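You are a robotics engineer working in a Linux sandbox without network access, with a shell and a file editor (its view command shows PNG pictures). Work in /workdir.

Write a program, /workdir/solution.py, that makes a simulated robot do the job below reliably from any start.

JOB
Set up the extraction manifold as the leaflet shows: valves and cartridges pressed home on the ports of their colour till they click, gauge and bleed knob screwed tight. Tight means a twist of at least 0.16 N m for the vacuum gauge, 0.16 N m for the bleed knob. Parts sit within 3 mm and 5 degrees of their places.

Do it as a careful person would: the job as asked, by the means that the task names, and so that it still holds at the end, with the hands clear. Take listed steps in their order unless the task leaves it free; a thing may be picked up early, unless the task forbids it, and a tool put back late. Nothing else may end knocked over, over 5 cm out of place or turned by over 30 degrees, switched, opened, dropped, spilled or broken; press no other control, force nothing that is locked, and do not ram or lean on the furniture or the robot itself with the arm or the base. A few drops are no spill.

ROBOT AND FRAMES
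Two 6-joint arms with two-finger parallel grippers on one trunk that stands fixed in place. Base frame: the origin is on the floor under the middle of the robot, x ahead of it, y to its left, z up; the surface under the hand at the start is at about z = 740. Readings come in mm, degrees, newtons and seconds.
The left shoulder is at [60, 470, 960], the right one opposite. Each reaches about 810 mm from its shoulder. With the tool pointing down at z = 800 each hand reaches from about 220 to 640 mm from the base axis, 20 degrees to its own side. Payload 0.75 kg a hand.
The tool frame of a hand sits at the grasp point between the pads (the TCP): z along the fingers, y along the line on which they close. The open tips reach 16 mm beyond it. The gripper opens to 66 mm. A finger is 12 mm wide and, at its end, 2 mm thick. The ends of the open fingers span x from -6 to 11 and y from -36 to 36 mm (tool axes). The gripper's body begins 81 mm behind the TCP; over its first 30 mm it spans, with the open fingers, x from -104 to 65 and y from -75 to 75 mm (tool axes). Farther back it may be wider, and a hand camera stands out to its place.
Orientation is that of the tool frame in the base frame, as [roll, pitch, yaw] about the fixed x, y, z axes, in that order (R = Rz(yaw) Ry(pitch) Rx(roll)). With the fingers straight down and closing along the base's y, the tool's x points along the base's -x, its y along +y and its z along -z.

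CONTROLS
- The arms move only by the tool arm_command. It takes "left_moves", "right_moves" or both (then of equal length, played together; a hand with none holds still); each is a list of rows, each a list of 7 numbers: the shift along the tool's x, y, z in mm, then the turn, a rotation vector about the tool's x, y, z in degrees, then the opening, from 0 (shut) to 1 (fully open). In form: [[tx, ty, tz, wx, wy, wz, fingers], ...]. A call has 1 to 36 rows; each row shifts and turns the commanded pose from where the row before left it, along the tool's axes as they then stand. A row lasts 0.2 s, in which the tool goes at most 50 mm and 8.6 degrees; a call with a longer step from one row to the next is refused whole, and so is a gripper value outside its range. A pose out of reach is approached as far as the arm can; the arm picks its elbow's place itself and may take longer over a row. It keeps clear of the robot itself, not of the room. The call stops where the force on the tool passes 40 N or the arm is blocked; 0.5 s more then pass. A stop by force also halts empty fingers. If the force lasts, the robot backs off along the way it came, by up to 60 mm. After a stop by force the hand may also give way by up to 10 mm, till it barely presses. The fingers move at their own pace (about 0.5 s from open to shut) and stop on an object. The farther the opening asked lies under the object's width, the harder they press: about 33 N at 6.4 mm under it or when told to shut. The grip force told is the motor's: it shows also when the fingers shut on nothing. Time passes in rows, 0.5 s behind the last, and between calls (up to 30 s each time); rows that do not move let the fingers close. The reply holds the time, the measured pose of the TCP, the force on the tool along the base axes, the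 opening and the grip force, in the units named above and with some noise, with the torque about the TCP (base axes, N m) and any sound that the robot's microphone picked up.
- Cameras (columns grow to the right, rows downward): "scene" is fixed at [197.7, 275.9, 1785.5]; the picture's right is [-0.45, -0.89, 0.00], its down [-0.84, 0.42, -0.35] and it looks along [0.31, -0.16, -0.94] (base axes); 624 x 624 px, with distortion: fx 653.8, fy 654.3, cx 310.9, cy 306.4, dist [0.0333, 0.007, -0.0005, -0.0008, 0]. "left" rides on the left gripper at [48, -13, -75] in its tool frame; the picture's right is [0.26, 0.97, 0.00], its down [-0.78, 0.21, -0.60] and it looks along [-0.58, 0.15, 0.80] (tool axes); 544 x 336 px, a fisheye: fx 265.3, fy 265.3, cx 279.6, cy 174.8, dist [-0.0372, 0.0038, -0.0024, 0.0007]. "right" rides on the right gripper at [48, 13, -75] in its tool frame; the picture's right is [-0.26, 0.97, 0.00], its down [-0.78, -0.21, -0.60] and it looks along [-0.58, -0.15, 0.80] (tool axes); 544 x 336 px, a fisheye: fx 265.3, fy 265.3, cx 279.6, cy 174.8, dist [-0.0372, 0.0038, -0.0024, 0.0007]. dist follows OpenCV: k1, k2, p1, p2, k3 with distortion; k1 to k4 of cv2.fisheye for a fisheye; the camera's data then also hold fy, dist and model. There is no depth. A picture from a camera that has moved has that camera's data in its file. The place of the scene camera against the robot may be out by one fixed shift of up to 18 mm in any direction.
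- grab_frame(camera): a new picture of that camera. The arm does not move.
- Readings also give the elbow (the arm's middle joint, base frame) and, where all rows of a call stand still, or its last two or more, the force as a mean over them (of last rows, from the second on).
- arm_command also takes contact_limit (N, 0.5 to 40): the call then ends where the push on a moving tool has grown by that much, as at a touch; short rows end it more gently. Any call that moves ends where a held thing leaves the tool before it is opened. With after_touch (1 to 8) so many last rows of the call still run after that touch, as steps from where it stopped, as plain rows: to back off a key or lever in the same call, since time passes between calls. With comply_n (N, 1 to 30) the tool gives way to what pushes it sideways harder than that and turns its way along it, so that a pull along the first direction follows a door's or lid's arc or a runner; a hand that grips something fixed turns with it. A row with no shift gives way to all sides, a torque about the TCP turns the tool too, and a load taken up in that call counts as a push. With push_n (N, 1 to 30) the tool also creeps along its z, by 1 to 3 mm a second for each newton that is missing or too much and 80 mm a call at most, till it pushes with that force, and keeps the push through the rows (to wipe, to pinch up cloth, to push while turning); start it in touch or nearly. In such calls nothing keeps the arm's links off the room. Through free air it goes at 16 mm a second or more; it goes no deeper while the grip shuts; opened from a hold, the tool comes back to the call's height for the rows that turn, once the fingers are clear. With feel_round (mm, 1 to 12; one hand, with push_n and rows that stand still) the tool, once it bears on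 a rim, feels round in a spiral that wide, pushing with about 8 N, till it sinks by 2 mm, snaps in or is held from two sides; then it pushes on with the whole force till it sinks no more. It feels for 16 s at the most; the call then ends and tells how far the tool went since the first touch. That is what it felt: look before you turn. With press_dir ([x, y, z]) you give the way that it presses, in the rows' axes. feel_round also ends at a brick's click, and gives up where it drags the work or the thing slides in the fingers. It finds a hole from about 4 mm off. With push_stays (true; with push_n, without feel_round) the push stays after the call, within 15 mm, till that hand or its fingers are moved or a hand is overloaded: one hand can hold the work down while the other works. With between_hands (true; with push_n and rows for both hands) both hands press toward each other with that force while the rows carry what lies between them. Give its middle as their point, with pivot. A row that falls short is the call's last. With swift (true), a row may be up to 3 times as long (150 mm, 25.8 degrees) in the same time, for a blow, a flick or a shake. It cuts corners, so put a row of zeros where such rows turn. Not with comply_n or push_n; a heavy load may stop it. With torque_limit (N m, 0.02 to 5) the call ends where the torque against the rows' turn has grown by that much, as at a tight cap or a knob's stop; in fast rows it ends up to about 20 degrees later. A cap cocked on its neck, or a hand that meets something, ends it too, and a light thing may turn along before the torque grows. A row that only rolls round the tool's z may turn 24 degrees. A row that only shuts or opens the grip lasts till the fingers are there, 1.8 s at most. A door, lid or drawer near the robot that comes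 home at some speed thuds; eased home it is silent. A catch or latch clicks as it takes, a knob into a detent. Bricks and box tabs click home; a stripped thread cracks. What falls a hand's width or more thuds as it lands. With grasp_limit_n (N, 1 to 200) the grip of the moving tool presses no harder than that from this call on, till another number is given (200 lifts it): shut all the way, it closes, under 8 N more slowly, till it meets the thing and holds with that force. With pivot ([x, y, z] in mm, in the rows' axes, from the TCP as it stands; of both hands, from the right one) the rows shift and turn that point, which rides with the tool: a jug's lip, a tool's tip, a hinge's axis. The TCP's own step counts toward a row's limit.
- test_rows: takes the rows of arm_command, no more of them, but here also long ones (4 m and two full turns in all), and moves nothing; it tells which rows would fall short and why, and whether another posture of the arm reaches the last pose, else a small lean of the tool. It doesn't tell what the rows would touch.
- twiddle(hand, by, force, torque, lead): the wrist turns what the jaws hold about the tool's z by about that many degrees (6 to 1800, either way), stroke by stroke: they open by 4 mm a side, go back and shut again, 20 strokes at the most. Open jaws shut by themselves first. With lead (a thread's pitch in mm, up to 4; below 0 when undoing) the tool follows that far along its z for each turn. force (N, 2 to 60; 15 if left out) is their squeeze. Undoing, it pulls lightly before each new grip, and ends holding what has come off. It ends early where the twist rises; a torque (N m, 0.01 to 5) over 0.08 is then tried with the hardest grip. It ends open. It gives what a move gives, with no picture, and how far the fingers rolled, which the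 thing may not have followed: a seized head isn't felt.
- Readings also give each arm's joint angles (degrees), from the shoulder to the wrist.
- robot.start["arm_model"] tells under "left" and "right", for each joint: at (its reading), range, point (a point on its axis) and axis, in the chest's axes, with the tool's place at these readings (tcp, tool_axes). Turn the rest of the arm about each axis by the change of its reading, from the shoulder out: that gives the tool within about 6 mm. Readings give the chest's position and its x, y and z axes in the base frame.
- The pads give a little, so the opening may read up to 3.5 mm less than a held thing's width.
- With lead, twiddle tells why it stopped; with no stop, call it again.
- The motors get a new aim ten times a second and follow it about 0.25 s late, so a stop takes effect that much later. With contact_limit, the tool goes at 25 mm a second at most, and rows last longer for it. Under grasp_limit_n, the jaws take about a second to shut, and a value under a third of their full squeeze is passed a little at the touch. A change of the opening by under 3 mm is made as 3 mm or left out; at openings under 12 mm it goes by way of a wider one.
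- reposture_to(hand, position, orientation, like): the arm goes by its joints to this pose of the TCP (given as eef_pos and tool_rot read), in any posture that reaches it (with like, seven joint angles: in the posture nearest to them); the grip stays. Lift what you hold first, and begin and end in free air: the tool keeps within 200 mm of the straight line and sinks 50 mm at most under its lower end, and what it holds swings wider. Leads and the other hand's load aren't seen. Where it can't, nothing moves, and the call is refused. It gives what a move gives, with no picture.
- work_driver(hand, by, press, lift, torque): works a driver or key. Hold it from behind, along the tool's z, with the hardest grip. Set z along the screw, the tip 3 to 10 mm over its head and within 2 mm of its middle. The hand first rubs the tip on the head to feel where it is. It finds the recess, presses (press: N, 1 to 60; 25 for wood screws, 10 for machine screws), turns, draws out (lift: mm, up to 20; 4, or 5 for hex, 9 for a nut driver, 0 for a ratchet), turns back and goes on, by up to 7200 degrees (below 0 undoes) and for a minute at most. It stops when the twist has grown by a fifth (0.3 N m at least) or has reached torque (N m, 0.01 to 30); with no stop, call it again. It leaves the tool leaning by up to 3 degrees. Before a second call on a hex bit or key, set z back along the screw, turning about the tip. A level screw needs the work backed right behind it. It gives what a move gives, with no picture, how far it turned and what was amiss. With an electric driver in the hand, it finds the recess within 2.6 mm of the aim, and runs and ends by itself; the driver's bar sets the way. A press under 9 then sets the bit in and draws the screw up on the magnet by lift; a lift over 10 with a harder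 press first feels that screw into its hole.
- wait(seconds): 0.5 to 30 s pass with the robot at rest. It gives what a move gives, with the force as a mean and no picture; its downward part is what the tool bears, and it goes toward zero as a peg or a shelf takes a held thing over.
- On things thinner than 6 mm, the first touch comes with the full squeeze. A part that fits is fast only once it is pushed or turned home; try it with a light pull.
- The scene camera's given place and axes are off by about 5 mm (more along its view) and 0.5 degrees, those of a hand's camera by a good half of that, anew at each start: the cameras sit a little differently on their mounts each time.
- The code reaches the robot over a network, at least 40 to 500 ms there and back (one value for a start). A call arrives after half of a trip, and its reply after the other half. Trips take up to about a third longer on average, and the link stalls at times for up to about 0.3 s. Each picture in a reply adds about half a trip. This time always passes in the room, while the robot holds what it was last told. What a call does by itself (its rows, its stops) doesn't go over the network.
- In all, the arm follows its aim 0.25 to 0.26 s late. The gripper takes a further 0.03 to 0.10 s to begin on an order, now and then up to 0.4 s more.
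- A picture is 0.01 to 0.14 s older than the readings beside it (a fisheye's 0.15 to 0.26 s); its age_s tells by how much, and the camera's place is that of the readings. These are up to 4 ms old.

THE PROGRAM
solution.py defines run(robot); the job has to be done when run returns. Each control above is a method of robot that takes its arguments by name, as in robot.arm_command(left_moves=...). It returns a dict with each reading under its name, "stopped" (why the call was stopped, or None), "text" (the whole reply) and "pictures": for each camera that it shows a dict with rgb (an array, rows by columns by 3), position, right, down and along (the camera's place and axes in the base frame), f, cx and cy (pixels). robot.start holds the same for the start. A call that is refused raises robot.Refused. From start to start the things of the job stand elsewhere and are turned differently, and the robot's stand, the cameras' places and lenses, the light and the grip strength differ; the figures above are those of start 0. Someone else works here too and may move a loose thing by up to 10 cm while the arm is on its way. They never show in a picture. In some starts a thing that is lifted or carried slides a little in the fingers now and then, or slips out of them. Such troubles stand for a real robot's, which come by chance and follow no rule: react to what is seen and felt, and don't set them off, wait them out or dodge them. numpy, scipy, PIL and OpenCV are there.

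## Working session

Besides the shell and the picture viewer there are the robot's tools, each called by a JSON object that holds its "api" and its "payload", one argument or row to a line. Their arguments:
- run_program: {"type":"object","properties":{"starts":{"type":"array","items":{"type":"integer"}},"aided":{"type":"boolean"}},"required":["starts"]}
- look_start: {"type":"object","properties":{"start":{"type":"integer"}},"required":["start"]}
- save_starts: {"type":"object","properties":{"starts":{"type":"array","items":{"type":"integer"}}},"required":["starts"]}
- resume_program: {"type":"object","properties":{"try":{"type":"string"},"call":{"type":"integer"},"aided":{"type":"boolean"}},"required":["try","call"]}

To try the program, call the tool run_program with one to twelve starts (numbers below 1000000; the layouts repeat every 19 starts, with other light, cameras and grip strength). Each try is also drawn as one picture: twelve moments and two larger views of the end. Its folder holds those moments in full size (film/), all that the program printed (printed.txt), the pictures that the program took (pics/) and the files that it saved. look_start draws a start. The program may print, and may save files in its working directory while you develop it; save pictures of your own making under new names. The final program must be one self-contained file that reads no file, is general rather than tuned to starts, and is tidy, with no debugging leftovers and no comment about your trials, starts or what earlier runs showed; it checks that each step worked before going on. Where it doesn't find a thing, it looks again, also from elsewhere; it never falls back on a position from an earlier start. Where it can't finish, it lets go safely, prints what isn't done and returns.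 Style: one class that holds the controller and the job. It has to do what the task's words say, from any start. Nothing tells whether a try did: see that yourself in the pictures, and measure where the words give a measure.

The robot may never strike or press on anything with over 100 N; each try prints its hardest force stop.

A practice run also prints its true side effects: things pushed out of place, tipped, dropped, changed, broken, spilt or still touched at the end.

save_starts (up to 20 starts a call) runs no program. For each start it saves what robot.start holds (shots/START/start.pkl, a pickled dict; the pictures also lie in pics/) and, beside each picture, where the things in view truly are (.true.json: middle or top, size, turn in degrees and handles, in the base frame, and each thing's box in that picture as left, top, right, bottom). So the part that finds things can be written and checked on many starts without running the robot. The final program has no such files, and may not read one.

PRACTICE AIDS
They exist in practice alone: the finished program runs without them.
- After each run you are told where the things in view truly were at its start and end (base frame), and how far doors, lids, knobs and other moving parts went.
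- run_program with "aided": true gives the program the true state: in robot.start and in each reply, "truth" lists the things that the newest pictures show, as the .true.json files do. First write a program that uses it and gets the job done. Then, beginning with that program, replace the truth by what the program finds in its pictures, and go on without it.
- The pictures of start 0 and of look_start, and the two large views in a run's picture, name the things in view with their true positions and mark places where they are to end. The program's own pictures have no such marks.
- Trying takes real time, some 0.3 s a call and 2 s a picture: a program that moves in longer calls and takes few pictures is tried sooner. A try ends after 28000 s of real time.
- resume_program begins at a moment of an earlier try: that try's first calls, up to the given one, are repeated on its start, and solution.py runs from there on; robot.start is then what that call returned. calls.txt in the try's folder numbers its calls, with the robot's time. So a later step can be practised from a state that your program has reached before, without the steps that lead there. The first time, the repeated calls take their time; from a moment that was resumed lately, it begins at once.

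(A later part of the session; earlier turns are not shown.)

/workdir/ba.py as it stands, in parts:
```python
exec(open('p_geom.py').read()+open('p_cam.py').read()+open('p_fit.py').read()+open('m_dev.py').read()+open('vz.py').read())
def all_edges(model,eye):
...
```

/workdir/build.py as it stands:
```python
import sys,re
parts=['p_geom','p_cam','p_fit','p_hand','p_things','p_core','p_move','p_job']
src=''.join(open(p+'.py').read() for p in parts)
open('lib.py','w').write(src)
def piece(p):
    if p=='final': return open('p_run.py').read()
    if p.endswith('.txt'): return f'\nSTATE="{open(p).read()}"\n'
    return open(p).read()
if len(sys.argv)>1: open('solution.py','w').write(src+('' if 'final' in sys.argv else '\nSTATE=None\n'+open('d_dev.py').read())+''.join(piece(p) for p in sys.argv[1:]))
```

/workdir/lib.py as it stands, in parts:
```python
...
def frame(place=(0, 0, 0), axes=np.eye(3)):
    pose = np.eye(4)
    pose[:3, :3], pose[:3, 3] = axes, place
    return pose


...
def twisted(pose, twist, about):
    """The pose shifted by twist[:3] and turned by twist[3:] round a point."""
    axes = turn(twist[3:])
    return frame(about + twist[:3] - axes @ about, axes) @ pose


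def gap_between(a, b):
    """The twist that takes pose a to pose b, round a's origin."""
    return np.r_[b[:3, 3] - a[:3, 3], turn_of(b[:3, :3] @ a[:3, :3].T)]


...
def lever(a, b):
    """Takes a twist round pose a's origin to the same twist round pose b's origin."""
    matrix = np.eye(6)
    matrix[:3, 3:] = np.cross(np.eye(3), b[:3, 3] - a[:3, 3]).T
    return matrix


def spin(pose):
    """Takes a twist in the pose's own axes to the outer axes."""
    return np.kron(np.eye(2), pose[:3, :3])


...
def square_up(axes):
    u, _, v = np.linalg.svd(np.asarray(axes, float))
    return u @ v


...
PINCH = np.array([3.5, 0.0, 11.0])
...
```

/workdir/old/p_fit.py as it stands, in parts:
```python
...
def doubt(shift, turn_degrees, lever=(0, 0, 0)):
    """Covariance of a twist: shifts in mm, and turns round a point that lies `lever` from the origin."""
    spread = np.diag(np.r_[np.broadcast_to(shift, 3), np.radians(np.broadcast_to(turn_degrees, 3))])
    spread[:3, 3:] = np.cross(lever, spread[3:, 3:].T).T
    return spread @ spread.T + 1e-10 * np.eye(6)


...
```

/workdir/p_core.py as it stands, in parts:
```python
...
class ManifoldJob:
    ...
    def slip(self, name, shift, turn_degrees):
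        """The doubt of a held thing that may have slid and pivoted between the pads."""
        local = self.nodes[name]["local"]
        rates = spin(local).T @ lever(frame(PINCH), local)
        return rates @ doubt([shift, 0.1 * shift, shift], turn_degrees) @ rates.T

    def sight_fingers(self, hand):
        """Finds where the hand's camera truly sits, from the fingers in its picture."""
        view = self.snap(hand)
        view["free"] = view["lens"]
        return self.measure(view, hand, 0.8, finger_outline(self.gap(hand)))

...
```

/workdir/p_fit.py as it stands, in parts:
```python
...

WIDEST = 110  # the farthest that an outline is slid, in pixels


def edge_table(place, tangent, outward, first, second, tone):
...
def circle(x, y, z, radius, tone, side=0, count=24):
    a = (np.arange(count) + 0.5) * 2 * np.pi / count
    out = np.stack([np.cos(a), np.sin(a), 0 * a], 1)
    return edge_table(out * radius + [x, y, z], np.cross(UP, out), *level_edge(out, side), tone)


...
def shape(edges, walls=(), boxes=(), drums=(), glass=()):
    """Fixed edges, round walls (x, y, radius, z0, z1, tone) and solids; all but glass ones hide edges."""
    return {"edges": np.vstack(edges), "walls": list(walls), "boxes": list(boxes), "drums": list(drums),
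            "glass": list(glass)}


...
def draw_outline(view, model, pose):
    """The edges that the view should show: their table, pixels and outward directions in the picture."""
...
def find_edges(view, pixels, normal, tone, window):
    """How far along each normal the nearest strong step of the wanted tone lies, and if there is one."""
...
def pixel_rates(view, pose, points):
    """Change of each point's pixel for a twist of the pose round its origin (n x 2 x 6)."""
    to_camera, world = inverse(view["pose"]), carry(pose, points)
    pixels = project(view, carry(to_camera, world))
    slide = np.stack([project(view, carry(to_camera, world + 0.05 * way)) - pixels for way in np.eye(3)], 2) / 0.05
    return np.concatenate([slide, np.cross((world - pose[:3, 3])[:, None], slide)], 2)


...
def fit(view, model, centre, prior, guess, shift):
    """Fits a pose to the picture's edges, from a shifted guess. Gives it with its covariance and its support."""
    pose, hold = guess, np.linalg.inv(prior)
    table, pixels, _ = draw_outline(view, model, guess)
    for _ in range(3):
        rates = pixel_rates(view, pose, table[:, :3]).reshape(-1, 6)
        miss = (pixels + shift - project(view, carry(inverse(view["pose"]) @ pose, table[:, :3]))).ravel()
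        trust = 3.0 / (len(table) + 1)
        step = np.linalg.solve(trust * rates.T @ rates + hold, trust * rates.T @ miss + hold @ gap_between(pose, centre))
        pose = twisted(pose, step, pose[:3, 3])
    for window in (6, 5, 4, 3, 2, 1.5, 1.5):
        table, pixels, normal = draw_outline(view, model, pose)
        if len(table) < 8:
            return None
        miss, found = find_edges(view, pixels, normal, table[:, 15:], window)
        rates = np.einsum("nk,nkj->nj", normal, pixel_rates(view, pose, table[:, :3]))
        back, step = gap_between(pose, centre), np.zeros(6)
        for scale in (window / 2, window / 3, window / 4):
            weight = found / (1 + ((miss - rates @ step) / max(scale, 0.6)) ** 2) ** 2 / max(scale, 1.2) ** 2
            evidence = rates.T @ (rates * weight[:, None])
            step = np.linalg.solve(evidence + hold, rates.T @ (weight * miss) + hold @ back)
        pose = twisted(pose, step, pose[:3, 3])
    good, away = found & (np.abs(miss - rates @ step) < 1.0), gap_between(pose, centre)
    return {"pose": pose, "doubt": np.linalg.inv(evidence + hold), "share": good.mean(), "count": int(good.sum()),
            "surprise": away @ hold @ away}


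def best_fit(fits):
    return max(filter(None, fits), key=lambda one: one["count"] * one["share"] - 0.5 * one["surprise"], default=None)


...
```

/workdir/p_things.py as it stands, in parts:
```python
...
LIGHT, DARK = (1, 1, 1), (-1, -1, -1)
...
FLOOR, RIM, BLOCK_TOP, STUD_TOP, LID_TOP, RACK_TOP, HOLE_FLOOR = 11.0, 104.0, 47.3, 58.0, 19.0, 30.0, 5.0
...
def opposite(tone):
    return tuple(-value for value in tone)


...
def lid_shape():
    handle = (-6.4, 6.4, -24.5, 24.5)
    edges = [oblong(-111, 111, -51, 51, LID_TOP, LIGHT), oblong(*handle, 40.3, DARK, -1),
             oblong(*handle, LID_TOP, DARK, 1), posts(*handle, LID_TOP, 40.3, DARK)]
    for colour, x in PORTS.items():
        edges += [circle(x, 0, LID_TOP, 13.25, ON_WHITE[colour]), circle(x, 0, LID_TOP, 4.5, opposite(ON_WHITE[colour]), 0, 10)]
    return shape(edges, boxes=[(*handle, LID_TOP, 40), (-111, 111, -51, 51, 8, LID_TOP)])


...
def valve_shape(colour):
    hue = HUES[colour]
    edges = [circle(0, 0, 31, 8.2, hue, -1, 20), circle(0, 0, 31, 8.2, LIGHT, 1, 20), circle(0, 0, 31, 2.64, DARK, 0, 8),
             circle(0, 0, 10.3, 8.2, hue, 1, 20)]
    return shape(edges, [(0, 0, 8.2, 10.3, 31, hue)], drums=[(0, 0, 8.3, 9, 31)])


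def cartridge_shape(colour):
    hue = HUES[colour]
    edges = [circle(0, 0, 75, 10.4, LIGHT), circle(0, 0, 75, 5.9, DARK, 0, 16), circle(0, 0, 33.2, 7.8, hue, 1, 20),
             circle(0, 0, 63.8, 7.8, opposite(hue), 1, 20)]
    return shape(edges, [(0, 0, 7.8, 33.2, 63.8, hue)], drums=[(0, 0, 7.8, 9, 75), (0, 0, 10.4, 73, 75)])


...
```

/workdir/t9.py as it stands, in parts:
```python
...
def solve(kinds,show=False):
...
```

```bash
cd /workdir && for f in x3.py x5.py x6.py x8.py x9.py x11.py show.py t23.py t25.py; do echo "#### $f"; cat $f; done
```

```text
#### x3.py
def job(j):
    h='left'
    if not STATE: j.survey(); j.mark('surveyed')
    at=(0,0,6)
    hold=j.plan(h,'rack',j.pose('tank')@frame(at)); j.rehearse(h,hold,'tank',at); j.pick(h,'rack',hold); j.tell('picked',h); j.mark('picked')
    goal=j.bring(h,hold,'tank',at,['tank']); j.mark('brought')
    j.trim(h,goal(104),within=.7); j.tell('trim',h,goal(104))
    for z in (88,60,30,12,4,-2):
        if j.glide(h,goal(z),pace=6): break
        j.tell(f'z{z}',h,goal(z))
        if z in(88,30,-2): j.look(h,'tank')
    j.let_go(h,'tank',hold); j.look(h,'tank','rack'); print(j.nodes['rack']['local'][:3,3],j.true('rack')); j.mark('rack in')
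    for k,x in ((1,75),(2,35)):
        n=f'vial {k}'; at=(x,0,6)
        hold=j.plan(h,n,j.pose('rack')@frame(at)); j.pick(h,n,hold); j.tell('picked',h); j.mark('picked')
        hold['drop']=104
        goal=j.bring(h,hold,'rack',at,['tank','rack']); j.mark('brought')
        for z in (60,32,20,10,3,-3):
            if j.glide(h,goal(z),pace=6): break
            if z==32: j.look(h,'tank','rack'); j.trim(h,goal(z),j.nodes[n]['local'][:3,3],within=.6)
            j.tell(f'z{z}',h,goal(z))
            if z in(60,20,-3): j.look(h,'tank','rack')
        j.let_go(h,'rack',hold); j.look(h,'tank','rack',n); print(j.nodes[n]['local'][:3,3],j.true(n)); j.mark('vial in')
def run(robot): guarded(robot,job,STATE)
#### x5.py
def job(j):
    h='right'; n='knob'; hold=HOLDS[n]
    def P(hd): return pinch_pose(carry(j.pose(n),UP*hold['at']),hd,24)
    def arc(a,b,step=7.4): return [P(x) for x in np.linspace(a,b,2+int(abs(b-a)/step))[1:]]
    def see(k):
        j.loosen(n,doubt([0,0,.5],0)); j.look(h,'tank',n); print(k,j.nodes[n]['local'][:3,3],j.true(n))
    stuck=0
    for k in range(24):
        j.follow(h,[hold['width']+7]+arc(35,115)+[None,0]+arc(115,35),grasp_limit_n=12); j.tell('turned',h,P(35)); lag=np.degrees(gap_between(j.pose(h),P(35))[3:]); print('   rot miss',lag)
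        if k%3==2 or lag[2]<-.6: see(k)
        stuck+=lag[2]<-.6
        if stuck==2: break
    j.mark('snug')
    for g in (16,20,25,200):
        j.follow(h,[hold['width']+7]+arc(35,75)+[None,0]+arc(75,35,3),grasp_limit_n=g); j.tell(f'grip {g}',h,P(35)); print('   rot miss',np.degrees(gap_between(j.pose(h),P(35))[3:])); see(g)
def run(robot): guarded(robot,job,STATE)
#### x6.py
def job(j):
    h='left'
    if not STATE: j.survey(); j.mark('surveyed')
    n='lid'; at=(0,0,RIM-8)
    hold=j.plan(h,n,j.pose('tank')@frame(at)); j.rehearse(h,hold,'tank',at); j.pick(h,n,hold); j.tell('picked',h); j.mark('picked')
    goal=j.bring(h,hold,'tank',at,['tank']); j.mark('brought')
    j.trim(h,goal(20),within=.7); j.tell('trim',h,goal(20))
    for z in (12,6,0,-5):
        if j.glide(h,goal(z),pace=4): break
        j.tell(f'z{z}',h,goal(z)); j.look(h,'tank')
    j.let_go(h,'tank',hold); j.look(h,'tank',n); print(j.nodes[n]['local'][:3,3],j.true(n)); j.mark('lid on')
    j.park(h); h='right'
    n='blue valve'; at=(PORTS['blue'],0,LID_TOP-9)
    hold=j.plan(h,n,j.pose('lid')@frame(at)); j.pick(h,n,hold); j.tell('picked',h); j.mark('picked')
    goal=j.bring(h,hold,'lid',at,['lid']); j.mark('brought')
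def run(robot): guarded(robot,job,STATE)
#### x8.py
def job(j):
    j.park('left'); h='right'
    n='blue valve'; at=(PORTS['blue'],0,LID_TOP)
    hold=j.plan(h,n,j.pose('lid')@frame(at)); j.pick(h,n,hold); j.tell('picked',h); j.mark('picked')
    hold['drop']=12
    goal=j.bring(h,hold,'lid',at,['lid']); j.mark('brought')
    tip=j.nodes[n]['local'][:3,3]
    j.glide(h,goal(4),pace=4); j.look(h,'lid'); j.trim(h,goal(4),tip,within=.5); j.tell('trim',h,goal(4)); j.look(h,'lid'); j.mark('over')
    for z in (-3,-8,-13,-18,-24):
        st=j.glide(h,goal(z),pace=3)
        j.tell(f'z{z}',h,goal(z)); j.look(h,'lid'); print('   in lid',(inverse(j.pose('lid'))@j.pose(n))[:3,3])
        if st: break
def run(robot): guarded(robot,job,STATE)
#### x9.py
def job(j):
    h='right'; n='blue valve'; arm=j.arms[h]
    def show(tag):
        j.tell(tag,h); j.look(h,'lid'); print('   in lid',(inverse(j.pose('lid'))@j.pose(n))[:3,3])
    down=(arm['command'][:3,:3].T@-UP).round(4).tolist()
    j.send(h,[None]*3,push_n=10,feel_round=3,press_dir=down); print(j.now['text'][-700:]); show('felt')
    j.send(h,[None]*15,push_n=18,press_dir=down); print(j.now['text'][-300:]); show('18')
    j.send(h,[None]*15,push_n=28,press_dir=down); print(j.now['text'][-300:]); show('28')
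def run(robot): guarded(robot,job,STATE)
#### x11.py
def job(j):
    h='right'; arm=j.arms[h]; p0=j.read_pose(h); rad=unit(j.outreach(h,p0)*[1,1,0]); B=np.array([rad,np.cross(UP,rad),UP]); q0=arm['joints'].copy()
    def go(d,rows=1):
        aim=backward(arm['chain'],arm['command'],arm['joints'])+np.radians(d)
        w=np.radians([0,0,0,0,0,2.0]); j.send(h,[aim+w,aim-w,aim]); print(d,(B@(j.read_pose(h)-p0)[:3,3]).round(1).tolist(),(np.array(j.now[h+'_joint angles'])[arm['chain']['real']]-np.degrees(q0)).round(2).tolist())
    for k in range(3): go([0]*6)
    for s in [-.2]*5+[.2]*7+[-.2]*3: go([0,0,0,0,s,0])
    for s in [-.2]*4+[.2]*6: go([0,0,0,s,0,0])
    for s in [-.1]*4+[.1]*6: go([s,0,0,0,0,0])
def run(robot): guarded(robot,job,STATE)
#### show.py
# python3 show.py run n1 n2 ... | a-b   -> v/a.png ; option s=scale c=cols raw=1 crop=u0,v0,u1,v1
import sys
from dv import *
from lib import *
exec(open('vz.py').read())
run=glob.glob(f'runs/{sys.argv[1]}*')[0]; L=pickle.load(open(run+'/log.pkl','rb'))['shots']; o=dict(a.split('=') for a in sys.argv[2:] if '=' in a); want=[]
for a in sys.argv[2:]:
    if '=' not in a: b=[int(x) for x in a.split('-')]; want+=range(b[0],b[-1]+1)
sc=float(o.get('s',1)); ims=[]
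for x in L:
    if x['n'] not in want: continue
    v=x['view']; v['image']=make_view(dict(rgb=v['rgb'],right=[1,0,0],down=[0,1,0],along=[0,0,1],position=[0,0,0],f=1,cx=0,cy=0))['image']; v['pose']=np.eye(4); k=max(2,int(np.ceil(sc)))
    im=cv2.resize((255*(v['rgb']/255.)**.75).astype(np.uint8),None,fx=k,fy=k,interpolation=cv2.INTER_CUBIC)
    for name,model,pose,ok,free in ([] if 'raw' in o else x['items']):
        v['free']=np.unpackbits(free)[:v['rgb'].size//3].reshape(v['rgb'].shape[:2])>0
        t,px,n=draw_outline(v,model,pose)
        if not len(t): continue
        miss,found=find_edges(v,px,n,t[:,15:],1.5)
        for p,m,f in zip(px,miss,found): cv2.circle(im,tuple(np.rint(((p+.5)*k-.5)*16).astype(int)),int(17*k/sc),((0,255,0) if ok else (0,200,255)) if f and abs(m)<1 else (255,0,255),-1,cv2.LINE_AA,4)
    if 'crop' in o: c=[int(a)*k for a in o['crop'].split(',')]; im=im[c[1]:c[3],c[0]:c[2]]
    im=np.ascontiguousarray(cv2.resize(im,None,fx=sc/k,fy=sc/k,interpolation=cv2.INTER_AREA)); cv2.putText(im,str(x['n']),(4,18),0,.6,(255,255,0),2); ims.append(im)
sheet(ims,int(o.get('c',3)),'v/a.png')
#### t23.py
import pickle,sys,glob,numpy as np
np.set_printoptions(precision=1,suppress=True,linewidth=200)
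run=glob.glob(f'runs/{sys.argv[1]}*')[0]; L=pickle.load(open(run+'/log.pkl','rb'))['calls']; a,b=int(sys.argv[2]),int(sys.argv[3])
for n,k,kw,r in L:
    if a<=n<=b and k!='grab_frame':
        h='left' if 'left_moves' in kw or kw.get('hand')=='left' else 'right'; rows=np.array(kw.get(h+'_moves',[[0]*7]))
        print(n,k,len(rows),'sum',rows[:,:6].sum(0),{x:y for x,y in kw.items() if 'moves' not in x},'t',r['time'],r[h+'_eef_pos'],r[h+'_tool_rot'],'F',r[h+'_contact_force'],'T',r[h+'_wrist_torque'],'q',r[h+'_joint angles'],r[h+'_finger_gap'],r['stopped'])
        if len(sys.argv)>4: print(rows); print(r['text'])
#### t25.py
import pickle,zlib,glob,sys
from lib import *
from dv import sheet
class J(ManifoldJob):
    def __init__(s,state): s.__dict__.update(pickle.loads(zlib.decompress(state))); s.shapes,s.packed=kit()
def shot(run,n):
    L=pickle.load(open(glob.glob(f'runs/{run}*')[0]+'/log.pkl','rb'))['shots']; x=[x for x in L if x['n']==n][0]
    v=x['view']; v['image']=make_view(dict(rgb=v['rgb'],right=[1,0,0],down=[0,1,0],along=[0,0,1],position=[0,0,0],f=1,cx=0,cy=0))['image']; v['pose']=np.eye(4)
    return x,v,{i[0]:i[2] for i in x['items']}
def flat(v,pose,c,z,w,sc):
    xs=np.arange(-w,w,1/sc); X,Y=np.meshgrid(xs,-xs); P=np.stack([X+c[0],Y+c[1],0*X+z],-1)
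    uv=project(v,carry(pose,P)).astype(np.float32); im=cv2.remap(v['rgb'],uv[...,0],uv[...,1],cv2.INTER_CUBIC)
    im=(255*(im/255.)**.8).astype(np.uint8)
    for k in range(-int(w),int(w)+1):
        p=int((k+w)*sc); cv2.line(im,(p,0),(p,8 if k%5 else 18),(255,255,0)); cv2.line(im,(0,p),(8 if k%5 else 18,p),(255,255,0))
    cv2.drawMarker(im,(int(w*sc),int(w*sc)),(255,0,255),0,8); return im
def side(v,pose,z0,z1,w,sc):
    eye=inverse(pose)[:3,3]; a=unit(np.cross(UP,eye)); X,Z=np.meshgrid(np.arange(-w,w,1/sc),np.arange(z1,z0,-1/sc)); P=X[...,None]*a+Z[...,None]*UP
    uv=project(v,carry(pose,P)).astype(np.float32); im=cv2.remap(v['rgb'],uv[...,0],uv[...,1],cv2.INTER_CUBIC); im=(255*(im/255.)**.7).astype(np.uint8)
    for k in range(-int(w),int(w)+1): p=int((k+w)*sc); cv2.line(im,(p,0),(p,8 if k%5 else 18),(255,255,0)); cv2.line(im,(p,len(im)),(p,len(im)-(8 if k%5 else 18)),(255,255,0))
    for k in range(int(z0),int(z1)+1): p=int((z1-k)*sc); cv2.line(im,(0,p),(8 if k%5 else 18,p),(255,255,0))
    print('eye',eye.round(1),'elev',np.degrees(np.arctan2(eye[2],np.hypot(*eye[:2]))).round(1)); return im
if __name__=='__main__':
    ims=[]
    for r,n,c in (('015',26,-35),('015',28,35),('015',33,35),('018',86,75),('018',93,75),('018',95,75),('018',99,75),('018',103,75)):
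        x,v,P=shot(r,n); ims.append(flat(v,P['lid'],(c,0),19,9,19)); print((inverse(P['lid'])[:3,3]-[c,0,19]).round())
    sheet(ims,4,'v/a.png')
```

View /workdir/start0/pics/000_scene.png

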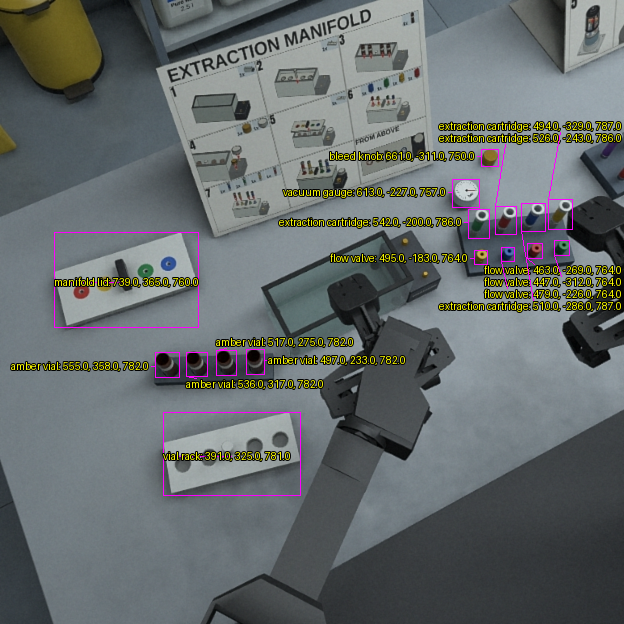

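```bash
cd /workdir && ls runs runs/018_start0 && grep -v '^$' runs/018_start0/printed.txt | head -60; grep -v '^$' runs/022_start0/printed.txt | head -60; cat t28.py
```

```text
runs:
002_start0
003_start0
004_start1
005_start1
005_start12
005_start16
005_start2
005_start3
005_start5
005_start8
005_start9
006_start0
007_start0
008_start0
009_start0
010_start0
011_start0
012_start0
013_start0
014_start0
015_start0
016_start0
017_start0
018_start0
019_start0
020_start0
021_start0
022_start0

runs/018_start0:
calls.txt
film
film.png
log.pkl
pics
printed.txt
solution.py
state_103.txt
state_82.txt
state_86.txt
state_93.txt
plan blue valve {'at': 21.0, 'width': 16.5, 'lean': 40.0, 'lift': 20.0, 'drop': 20.0, 'from': 110.1, 'to': 45.0, 'score': 7.6}
  [67] right tray: ok 0.98/642/s1 [ 6.3 -6.8  1.4] [-0.5 -0.8 -1. ] 
  [69] right tray: ok 0.94/511/s0 [0.6 0.3 0.4] [ 0.  -0.1  0. ] 
  [71] right tray: ok 0.86/381/s1 [-0.1  0.4  0.2] [ 0.  -0.1 -0. ] 
  [73] right tray: ok 0.83/255/s1 [0.4 0.2 0.1] [-0.   0.1  0.1] 
  [80] right blue valve: ok 0.58/19/s0 0.89/31/s1 [-1.2  0.6  1. ] [ 1.3 -1.  -0.1] true [479.0, -225.0, 765.0] yaw -110.0 tilt 0 z [749.0, 780.0] est-true [0.9 4.2 0.3]
  [82] right blue valve: ok 0.86/30/s0 0.86/30/s0 [-0.2  0.   0.1] [ 0.  -0.1  0. ] true [480.0, -225.0, 785.0] yaw -110.0 tilt 0 z [770.0, 801.0] est-true [0.  4.7 0.9]
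[82] picked: t=152.2 pinch [ 482.1 -220.4  791.1] miss None F [0.5, -0.6, -2.0] T [0.19, 0.07, 0.21] gap 16.0 32.6
== MARK picked call 82 t=152.2
  [84] right blue valve: ok 0.88/30/s0 0.88/30/s0 [-0.1 -0.  -0. ] [0.  0.  0.1] true [522.0, -18.0, 942.0] yaw -65.0 tilt 2 z [926.0, 958.0] est-true [-0.4  3.9  0.5]
  [84] right lid: ok 0.95/238/s0 [-1.4  0.3  0.1] [-0.   0.2 -0. ] 
  [86] right blue valve: ok 0.82/28/s0 0.82/28/s0 [-0. -0. -0.] [-0.  0.  0.] true [537.0, -3.0, 884.0] yaw -66.0 tilt 2 z [868.0, 900.0] est-true [ 0.6  2.4 -0. ]
  [86] right lid: ok 0.84/166/s1 [-0.4 -0.2 -0. ] [0. 0. 0.] 
== MARK brought call 86 t=162.2
  [88] right blue valve: ok 0.85/29/s0 0.84/27/s0 [ 0.  0. -0.] [-0.  0.  0.] true [538.0, -6.0, 875.0] yaw -65.0 tilt 2 z [860.0, 891.0] est-true [0.4 3.1 0.8]
  [88] right lid: ok 0.84/138/s0 [-0.1  0.1  0.1] [-0.  0. -0.] 
[92] trim: t=169.9 pinch [539.5  -0.1 881.8] miss [-0.2 -0.1 -0.8] F [5.6, 4.8, 0.9] T [-0.07, 0.12, 0.02] gap 16.0 32.7
  [93] right blue valve: ok 0.85/29/s0 0.88/28/s0 [-0.  0. -0.] [-0.  0.  0.] true [537.0, -5.0, 876.0] yaw -66.0 tilt 2 z [860.0, 892.0] est-true [0.7 3.3 0.2]
  [93] right lid: ok 0.82/141/s0 [-0.1  0.1 -0.1] [-0.  0.  0.] 
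== MARK over call 93 t=169.9
[94] z-3: t=173.2 pinch [540.   -0.1 877. ] miss [-0.7 -0.2 -3. ] F [-3.1, -1.4, 0.6] T [0.23, -0.2, 0.04] gap 16.0 33.2
  [95] right blue valve: ok 0.79/27/s0 0.81/26/s0 [ 0.  0. -0.] [-0.  0.  0.] true [538.0, -5.0, 871.0] yaw -66.0 tilt 2 z [855.0, 887.0] est-true [0.  3.1 0.2]
  [95] right lid: ok 0.81/124/s2 [-0.3 -0.2 -0.3] [-0.  0.  0.] 
   in lid [74.8  0.6 18.7]
[96] z-8: t=176.4 pinch [540.4   0.3 876.9] miss [-1.1 -0.7 -7.9] F [2.7, 2.6, 5.7] T [-0.02, 0.12, -0.01] gap 16.0 32.7
  [97] right blue valve: ok 0.71/24/s0 0.79/26/s0 [-0. -0. -0.] [-0.  0. -0.] true [538.0, -4.0, 871.0] yaw -66.0 tilt 3 z [855.0, 887.0] est-true [0.9 2.6 0.6]
  [97] right lid: ok 0.81/124/s6 [0.4 0.3 0.4] [ 0.  0. -0.] 
   in lid [74.6  1.  18.4]
[98] z-13: t=179.9 pinch [540.8   1.2 876.6] miss [ -1.5  -1.4 -12.6] F [-11.6, -10.5, 4.8] T [0.07, -0.16, -0.01] gap 16.0 33.0
  [99] right blue valve: ok 0.50/17/s0 0.74/25/s1 [-0.9 -0.8  0. ] [-2.1  2.6 -0. ] true [538.0, -4.0, 871.0] yaw -66.0 tilt 5 z [854.0, 887.0] est-true [0.8 3.5 0.2]
  [99] right lid: ok 0.79/122/s2 [-0.2  0.3  0.1] [-0.  0.  0.] 
   in lid [74.3  0.7 18.3]
[100] z-18: t=184.1 pinch [543.7   3.9 875.8] miss [ -4.3  -4.1 -16.6] F [1.3, 0.5, 10.5] T [0.05, 0.05, -0.03] gap 16.0 32.8
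  [101] right blue valve: FAIL 0.26/9/s0 0.46/16/s0 [0. 0. 0.] [0. 0. 0.] true [540.0, -2.0, 871.0] yaw -63.0 tilt 14 z [853.0, 889.0] est-true [ 2.1  4.5 -1. ]
  [101] right lid: ok 0.81/143/s0 [ 0.1  0.2 -0.1] [-0.  0.  0.] 
   in lid [70.5  4.7 17.3]
[102] z-24: t=188.7 pinch [544.3   4.5 875.7] miss [ -4.9  -4.6 -22.5] F [6.5, 6.8, 15.1] T [-0.09, 0.03, 0.02] gap 16.0 32.8
  [103] right blue valve: FAIL 0.24/8/s0 0.32/11/s1 [0. 0. 0.] [0. 0. 0.] true [539.0, -2.0, 868.0] yaw -62.0 tilt 22 z [850.0, 887.0] est-true [ 2.4  4.7 -0.6]
  [103] right lid: FAIL 0.59/102/s44 [0. 0. 0.] [0. 0. 0.] true [535.0, 69.0, 858.0] yaw -90.0 tilt 0 z [838.0, 878.0] est-true [ 2.6  4.2 -0.8]
   in lid [70.1  4.1 14.5]
== MARK end call 103 t=188.7
[0, 0, 0, 0, 0, 0] [0.4, 0.4, 0.4] [-0.03, 0.05, -0.1, 0.21, -0.12, -0.67]
[0, 0, 0, 0, 0, 0] [0.4, -0.7, 0.3] [-0.13, 0.05, -0.1, 0.21, -0.12, -0.37]
[0, 0, 0, 0, 0, 0] [0.7, -0.8, 0.0] [-0.13, 0.05, 0.1, 0.11, -0.52, -0.47]
[0, 0, 0, 0, -0.2, 0] [0.4, -0.5, -0.8] [-0.13, 0.05, 0.3, 0.31, -0.52, -0.67]
[0, 0, 0, 0, -0.2, 0] [0.4, -1.4, -0.8] [-0.13, -0.05, 0.3, 0.01, -0.62, -0.17]
[0, 0, 0, 0, -0.2, 0] [1.1, -0.6, 0.1] [-0.13, -0.05, 0.3, 0.31, -0.82, -0.67]
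[0, 0, 0, 0, -0.2, 0] [1.8, -0.4, 1.0] [-0.13, -0.05, 0.1, 0.41, -0.82, -0.97]
[0, 0, 0, 0, -0.2, 0] [3.0, -0.6, 2.3] [-0.13, -0.05, 0.1, 0.31, -1.32, -0.57]
[0, 0, 0, 0, 0.2, 0] [2.5, -0.6, 1.9] [-0.13, -0.05, 0.1, 0.31, -1.12, -0.37]
[0, 0, 0, 0, 0.2, 0] [1.9, -0.8, 1.5] [-0.13, -0.05, 0.1, 0.31, -0.82, -0.67]
[0, 0, 0, 0, 0.2, 0] [1.6, -0.4, 1.0] [-0.13, -0.05, 0.2, 0.51, -0.82, -0.97]
[0, 0, 0, 0, 0.2, 0] [0.5, -0.8, 0.3] [-0.13, -0.05, 0.2, 0.41, -0.52, -0.87]
[0, 0, 0, 0, 0.2, 0] [0.1, -1.4, 0.8] [-0.13, -0.05, 0.0, 0.11, -0.02, -0.17]
[0, 0, 0, 0, 0.2, 0] [0.2, -0.9, 0.9] [-0.13, -0.05, 0.0, 0.31, -0.12, -0.77]
[0, 0, 0, 0, 0.2, 0] [-0.5, -1.2, 0.4] [-0.13, -0.05, 0.1, 0.31, -0.02, -0.37]
[0, 0, 0, 0, -0.2, 0] [-0.5, -0.9, 0.3] [-0.13, -0.05, 0.1, 0.51, -0.02, -0.47]
[0, 0, 0, 0, -0.2, 0] [0.0, -1.1, 0.8] [-0.13, -0.05, 0.1, 0.41, -0.22, -0.67]
[0, 0, 0, 0, -0.2, 0] [0.3, -1.4, 0.9] [-0.13, -0.05, 0.1, 0.11, -0.22, -0.47]
[0, 0, 0, -0.2, 0, 0] [1.1, -2.0, 1.2] [-0.13, -0.15, 0.2, -0.09, -0.62, -0.37]
[0, 0, 0, -0.2, 0, 0] [0.9, -1.6, 1.0] [-0.13, -0.15, 0.2, 0.11, -0.52, -0.57]
[0, 0, 0, -0.2, 0, 0] [0.6, -3.0, 0.8] [-0.13, -0.15, 0.2, -0.59, -0.42, 0.03]
[0, 0, 0, -0.2, 0, 0] [1.0, -2.7, 1.2] [-0.13, -0.15, 0.2, -0.59, -0.62, -0.67]
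[0, 0, 0, 0.2, 0, 0] [0.6, -2.3, 1.0] [-0.13, -0.15, 0.2, -0.29, -0.52, -0.77]
[0, 0, 0, 0.2, 0, 0] [0.6, -1.3, 1.2] [-0.13, -0.15, 0.2, 0.21, -0.52, -0.87]
[0, 0, 0, 0.2, 0, 0] [0.8, -2.5, 1.1] [-0.13, -0.15, 0.3, -0.19, -0.72, -0.17]
[0, 0, 0, 0.2, 0, 0] [0.1, -1.8, 0.7] [-0.13, -0.15, 0.4, -0.09, -0.62, -0.07]
[0, 0, 0, 0.2, 0, 0] [0.3, -0.1, 0.6] [-0.13, -0.15, 0.4, 0.81, -0.62, -0.67]
[0, 0, 0, 0.2, 0, 0] [0.1, -0.1, 0.6] [-0.13, -0.15, 0.4, 0.81, -0.52, -0.97]
[-0.1, 0, 0, 0, 0, 0] [-0.2, -0.8, 0.9] [-0.23, -0.15, 0.3, 0.71, -0.52, -0.57]
[-0.1, 0, 0, 0, 0, 0] [0.1, -1.6, 0.8] [-0.23, -0.15, 0.3, 0.71, -0.52, -0.57]
[-0.1, 0, 0, 0, 0, 0] [0.1, -1.9, 1.0] [-0.33, -0.25, 0.3, 0.81, -0.52, -0.77]
[-0.1, 0, 0, 0, 0, 0] [0.2, -3.8, 1.2] [-0.33, -0.25, 0.3, 0.31, -0.42, 0.03]
[0.1, 0, 0, 0, 0, 0] [0.1, -2.8, 1.7] [-0.43, -0.25, 0.2, 0.71, -0.22, -0.77]
[0.1, 0, 0, 0, 0, 0] [0.6, -2.8, 2.1] [-0.43, -0.25, 0.2, 0.91, -0.52, -0.97]
[0.1, 0, 0, 0, 0, 0] [0.4, -2.3, 1.3] [-0.33, -0.25, 0.4, 0.81, -0.72, -0.47]
[0.1, 0, 0, 0, 0, 0] [0.4, -2.6, 1.4] [-0.33, -0.25, 0.4, 0.61, -0.72, -0.27]
[0.1, 0, 0, 0, 0, 0] [0.4, -1.2, 1.1] [-0.23, -0.25, 0.4, 0.81, -0.72, -0.77]
[0.1, 0, 0, 0, 0, 0] [-0.8, -0.6, 0.3] [-0.13, -0.25, 0.4, 0.41, -0.32, -0.27]
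== MARK end call 124 t=215.8
from t25 import *
import lib
things,packed=kit()
np.set_printoptions(precision=2,suppress=True,linewidth=200)
for r,ns in (('017',(67,69,71,73)),('018',(67,69,71,73))):
  for n in ns:
    x,v,P=shot(r,n); out=[]
    for name,(ho,at) in packed.items():
        if ho!='tray': continue
        pose=P['tray']@frame(at); m=things[name]; eye=inverse(pose)[:3,3]
        t,px,nr=draw_outline(v,m,pose)
        if len(t)<10: continue
        miss,found=find_edges(v,px,nr,t[:,15:],2.0); d=np.linalg.norm(eye-[0,0,20]); wall=np.abs(t[:,5])>.9; sidev=np.sign(t[:,6:9]@np.cross(UP,eye))
        g=lambda k:(np.median(miss[k&found])*d/265 if (k&found).sum()>2 else np.nan)
        a,b=g(wall&(sidev>0)),g(wall&(sidev<0)); zs=sorted(set(t[~wall,2].round(1)))
        rest=[]
        for z in zs:
            for far in (0,1):
              for big in (0,1):
                k=~wall&(np.abs(t[:,2]-z)<.1)&((t[:,:2]@eye[:2]<0)==far)&((np.hypot(t[:,0],t[:,1])>7)==big)
                if k.sum()>2: rest.append(f"z{z:.0f}{'far' if far else 'near'}{'' if big else '-in'} {g(k):.2f}")
        print(r,n,name[:9].ljust(9),f'd={d:.0f} r+{(a+b)/2:.2f} side {(a-b)/2:.2f}',' | '.join(rest))
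```

```bash
cd /workdir && python3 - <<'E'
import re
s=open('p_things.py').read()
s=s.replace('''    edges = [circle(0, 0, 31, 8.2, hue, -1, 20), circle(0, 0, 31, 8.2, LIGHT, 1, 20), circle(0, 0, 31, 2.64, DARK, 0, 8),
             circle(0, 0, 10.3, 8.2, hue, 1, 20)]
    return shape(edges, [(0, 0, 8.2, 10.3, 31, hue)], drums=[(0, 0, 8.3, 9, 31)])''','''    edges = [circle(0, 0, 31, 8.3, hue, -1, 20), circle(0, 0, 31, 8.3, LIGHT, 1, 20), circle(0, 0, 30.3, 2.5, DARK, 0, 8),
             circle(0, 0, 10.1, 8.38, hue, 1, 20)]
    return shape(edges, [(0, 0, 8.38, 10.1, 31, hue), (0, 0, 2.35, 1, 10, hue)], drums=[(0, 0, 8.4, 10, 31)])''')
s=s.replace('''[circle(0, 0, 75, 10.4, LIGHT), circle(0, 0, 75, 5.9, DARK, 0, 16), circle(0, 0, 33.2, 7.8, hue, 1, 20),
             circle(0, 0, 63.8, 7.8, opposite(hue), 1, 20)]
    return shape(edges, [(0, 0, 7.8, 33.2, 63.8, hue)], drums=[(0, 0, 7.8, 9, 75), (0, 0, 10.4, 73, 75)])''','''[circle(0, 0, 75, 10.55, LIGHT), circle(0, 0, 75, 5.9, DARK, 0, 16), circle(0, 0, 33.2, 8.03, hue, 1, 20),
             circle(0, 0, 63.9, 8.03, opposite(hue), 1, 20)]
    return shape(edges, [(0, 0, 8.03, 33.2, 63.9, hue)], drums=[(0, 0, 8.0, 10, 75), (0, 0, 10.5, 73, 75)])''')
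s=s.replace('circle(x, 0, LID_TOP, 4.5,','circle(x, 0, LID_TOP, 4.1,').replace('handle = (-6.4, 6.4, -24.5, 24.5)','handle = (-6.8, 6.8, -24.5, 24.5)')
open('p_things.py','w').write(s)
s=open('p_fit.py').read()
old=s[s.index("    for window in (6, 5, 4, 3, 2, 1.5, 1.5):"):s.index("def best_fit")]
new='''    firm = np.pad(hold, (0, 1))
    firm[6, 6] = SWELL ** -2
    for window in (6, 5, 4, 3, 2, 1.5, 1.5):
        table, pixels, normal = draw_outline(view, model, pose)
        if len(table) < 8:
            return None
        miss, found = find_edges(view, pixels, normal, table[:, 15:], window)
        rates = np.c_[np.einsum("nk,nkj->nj", normal, pixel_rates(view, pose, table[:, :3])), np.ones(len(table))]
        back, step = np.append(gap_between(pose, centre), 0), np.zeros(7)
        for scale in (window / 2, window / 3, window / 4):
            weight = found / (1 + ((miss - rates @ step) / max(scale, 0.6)) ** 2) ** 2 / max(scale, 1.2) ** 2
            evidence = rates.T @ (rates * weight[:, None])
            step = np.linalg.solve(evidence + firm, rates.T @ (weight * miss) + firm @ back)
        pose = twisted(pose, step[:6], pose[:3, 3])
    good, away = found & (np.abs(miss - rates @ step) < 1.0), gap_between(pose, centre)
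    return {"pose": pose, "doubt": np.linalg.inv(evidence + firm)[:6, :6], "share": good.mean(), "count": int(good.sum()),
            "surprise": away @ hold @ away}


'''
s=s.replace(old,new).replace("WIDEST = 110  # the farthest that an outline is slid, in pixels\n","WIDEST = 110  # the farthest that an outline is slid, in pixels\nSWELL = 0.35  # by how many pixels blur may make a thing look larger or smaller\n")
open('p_fit.py','w').write(s)
s=open('p_core.py').read()
old=s[s.index('        rates = spin(local).T @ lever(frame(PINCH), local)'):s.index("    def sight_fingers")]
new='''        closing = np.array([0.0, 1.0, 0.0])
        pads = frame(PINCH, square_up(np.stack([np.cross(closing, local[:3, 2]), closing, local[:3, 2]], 1)))
        rates = spin(local).T @ lever(pads, local) @ spin(pads)
        return rates @ doubt(shift * np.array([0.4, 0.1, 1]), turn_degrees * np.array([0.5, 1, 0.5])) @ rates.T

'''
s=s.replace(old,new)
open('p_core.py','w').write(s)
E
python3 build.py; python3 t23.py 018 86 96; python3 show.py 018 73 86 93 95 s=3 crop=170,20,370,220 c=2 raw=1
```

```text
87 arm_command 7 sum [ 5.7 -0.   6.  -0.1 -0.1  0.1] {} t 165.2 [536.4, -7.8, 888.7] [-178.3, 37.5, -134.6] F [-7.5, -7.3, -1.5] T [0.15, -0.21, 0.01] q [44.5, 44.9, 0.0, 61.3, -2.0, 36.4, 0.8] 16.0 None
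89 arm_command 1 sum [-0.1  0.8  0.1  0.   0.   0. ] {} t 167.1 [536.7, -7.7, 889.3] [-178.3, 37.6, -134.6] F [-6.1, -6.2, -1.2] T [0.13, -0.14, 0.04] q [44.5, 44.9, 0.0, 61.2, -1.9, 36.4, 0.8] 16.0 None
90 arm_command 1 sum [ 0.1  0.8 -0.1  0.   0.   0. ] {} t 168.0 [536.7, -7.6, 889.5] [-178.4, 37.6, -134.8] F [5.0, 4.5, 1.3] T [-0.11, 0.15, -0.01] q [44.5, 44.9, 0.0, 61.2, -2.0, 36.4, 0.9] 16.0 None
91 arm_command 1 sum [ 0.2  0.8 -0.2  0.   0.   0. ] {} t 169.0 [536.5, -7.5, 889.4] [-178.4, 37.6, -134.8] F [4.0, 3.1, -0.4] T [-0.11, 0.13, -0.03] q [44.5, 44.9, 0.0, 61.2, -2.0, 36.4, 1.0] 16.0 None
92 arm_command 1 sum [ 0.1  0.6 -0.1  0.   0.   0. ] {} t 169.9 [535.7, -6.8, 889.3] [-178.4, 37.6, -134.8] F [5.6, 4.8, 0.9] T [-0.07, 0.12, 0.02] q [44.6, 44.9, 0.0, 61.2, -2.1, 36.4, 1.2] 16.0 None
94 arm_command 8 sum [ 4.1 -2.2  5.7  0.  -0.1  0. ] {} t 173.2 [536.1, -6.7, 884.4] [-178.2, 38.0, -134.6] F [-3.1, -1.4, 0.6] T [0.23, -0.2, 0.04] q [44.6, 45.1, 0.0, 61.9, -2.4, 35.0, 1.3] 16.0 None
96 arm_command 8 sum [ 4.5  0.4  4.6 -0.   0.2  0. ] {} t 176.4 [536.2, -6.4, 884.0] [-178.1, 38.3, -134.6] F [2.7, 2.6, 5.7] T [-0.02, 0.12, -0.01] q [44.7, 45.1, 0.0, 62.2, -2.5, 34.5, 1.5] 16.0 None
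```

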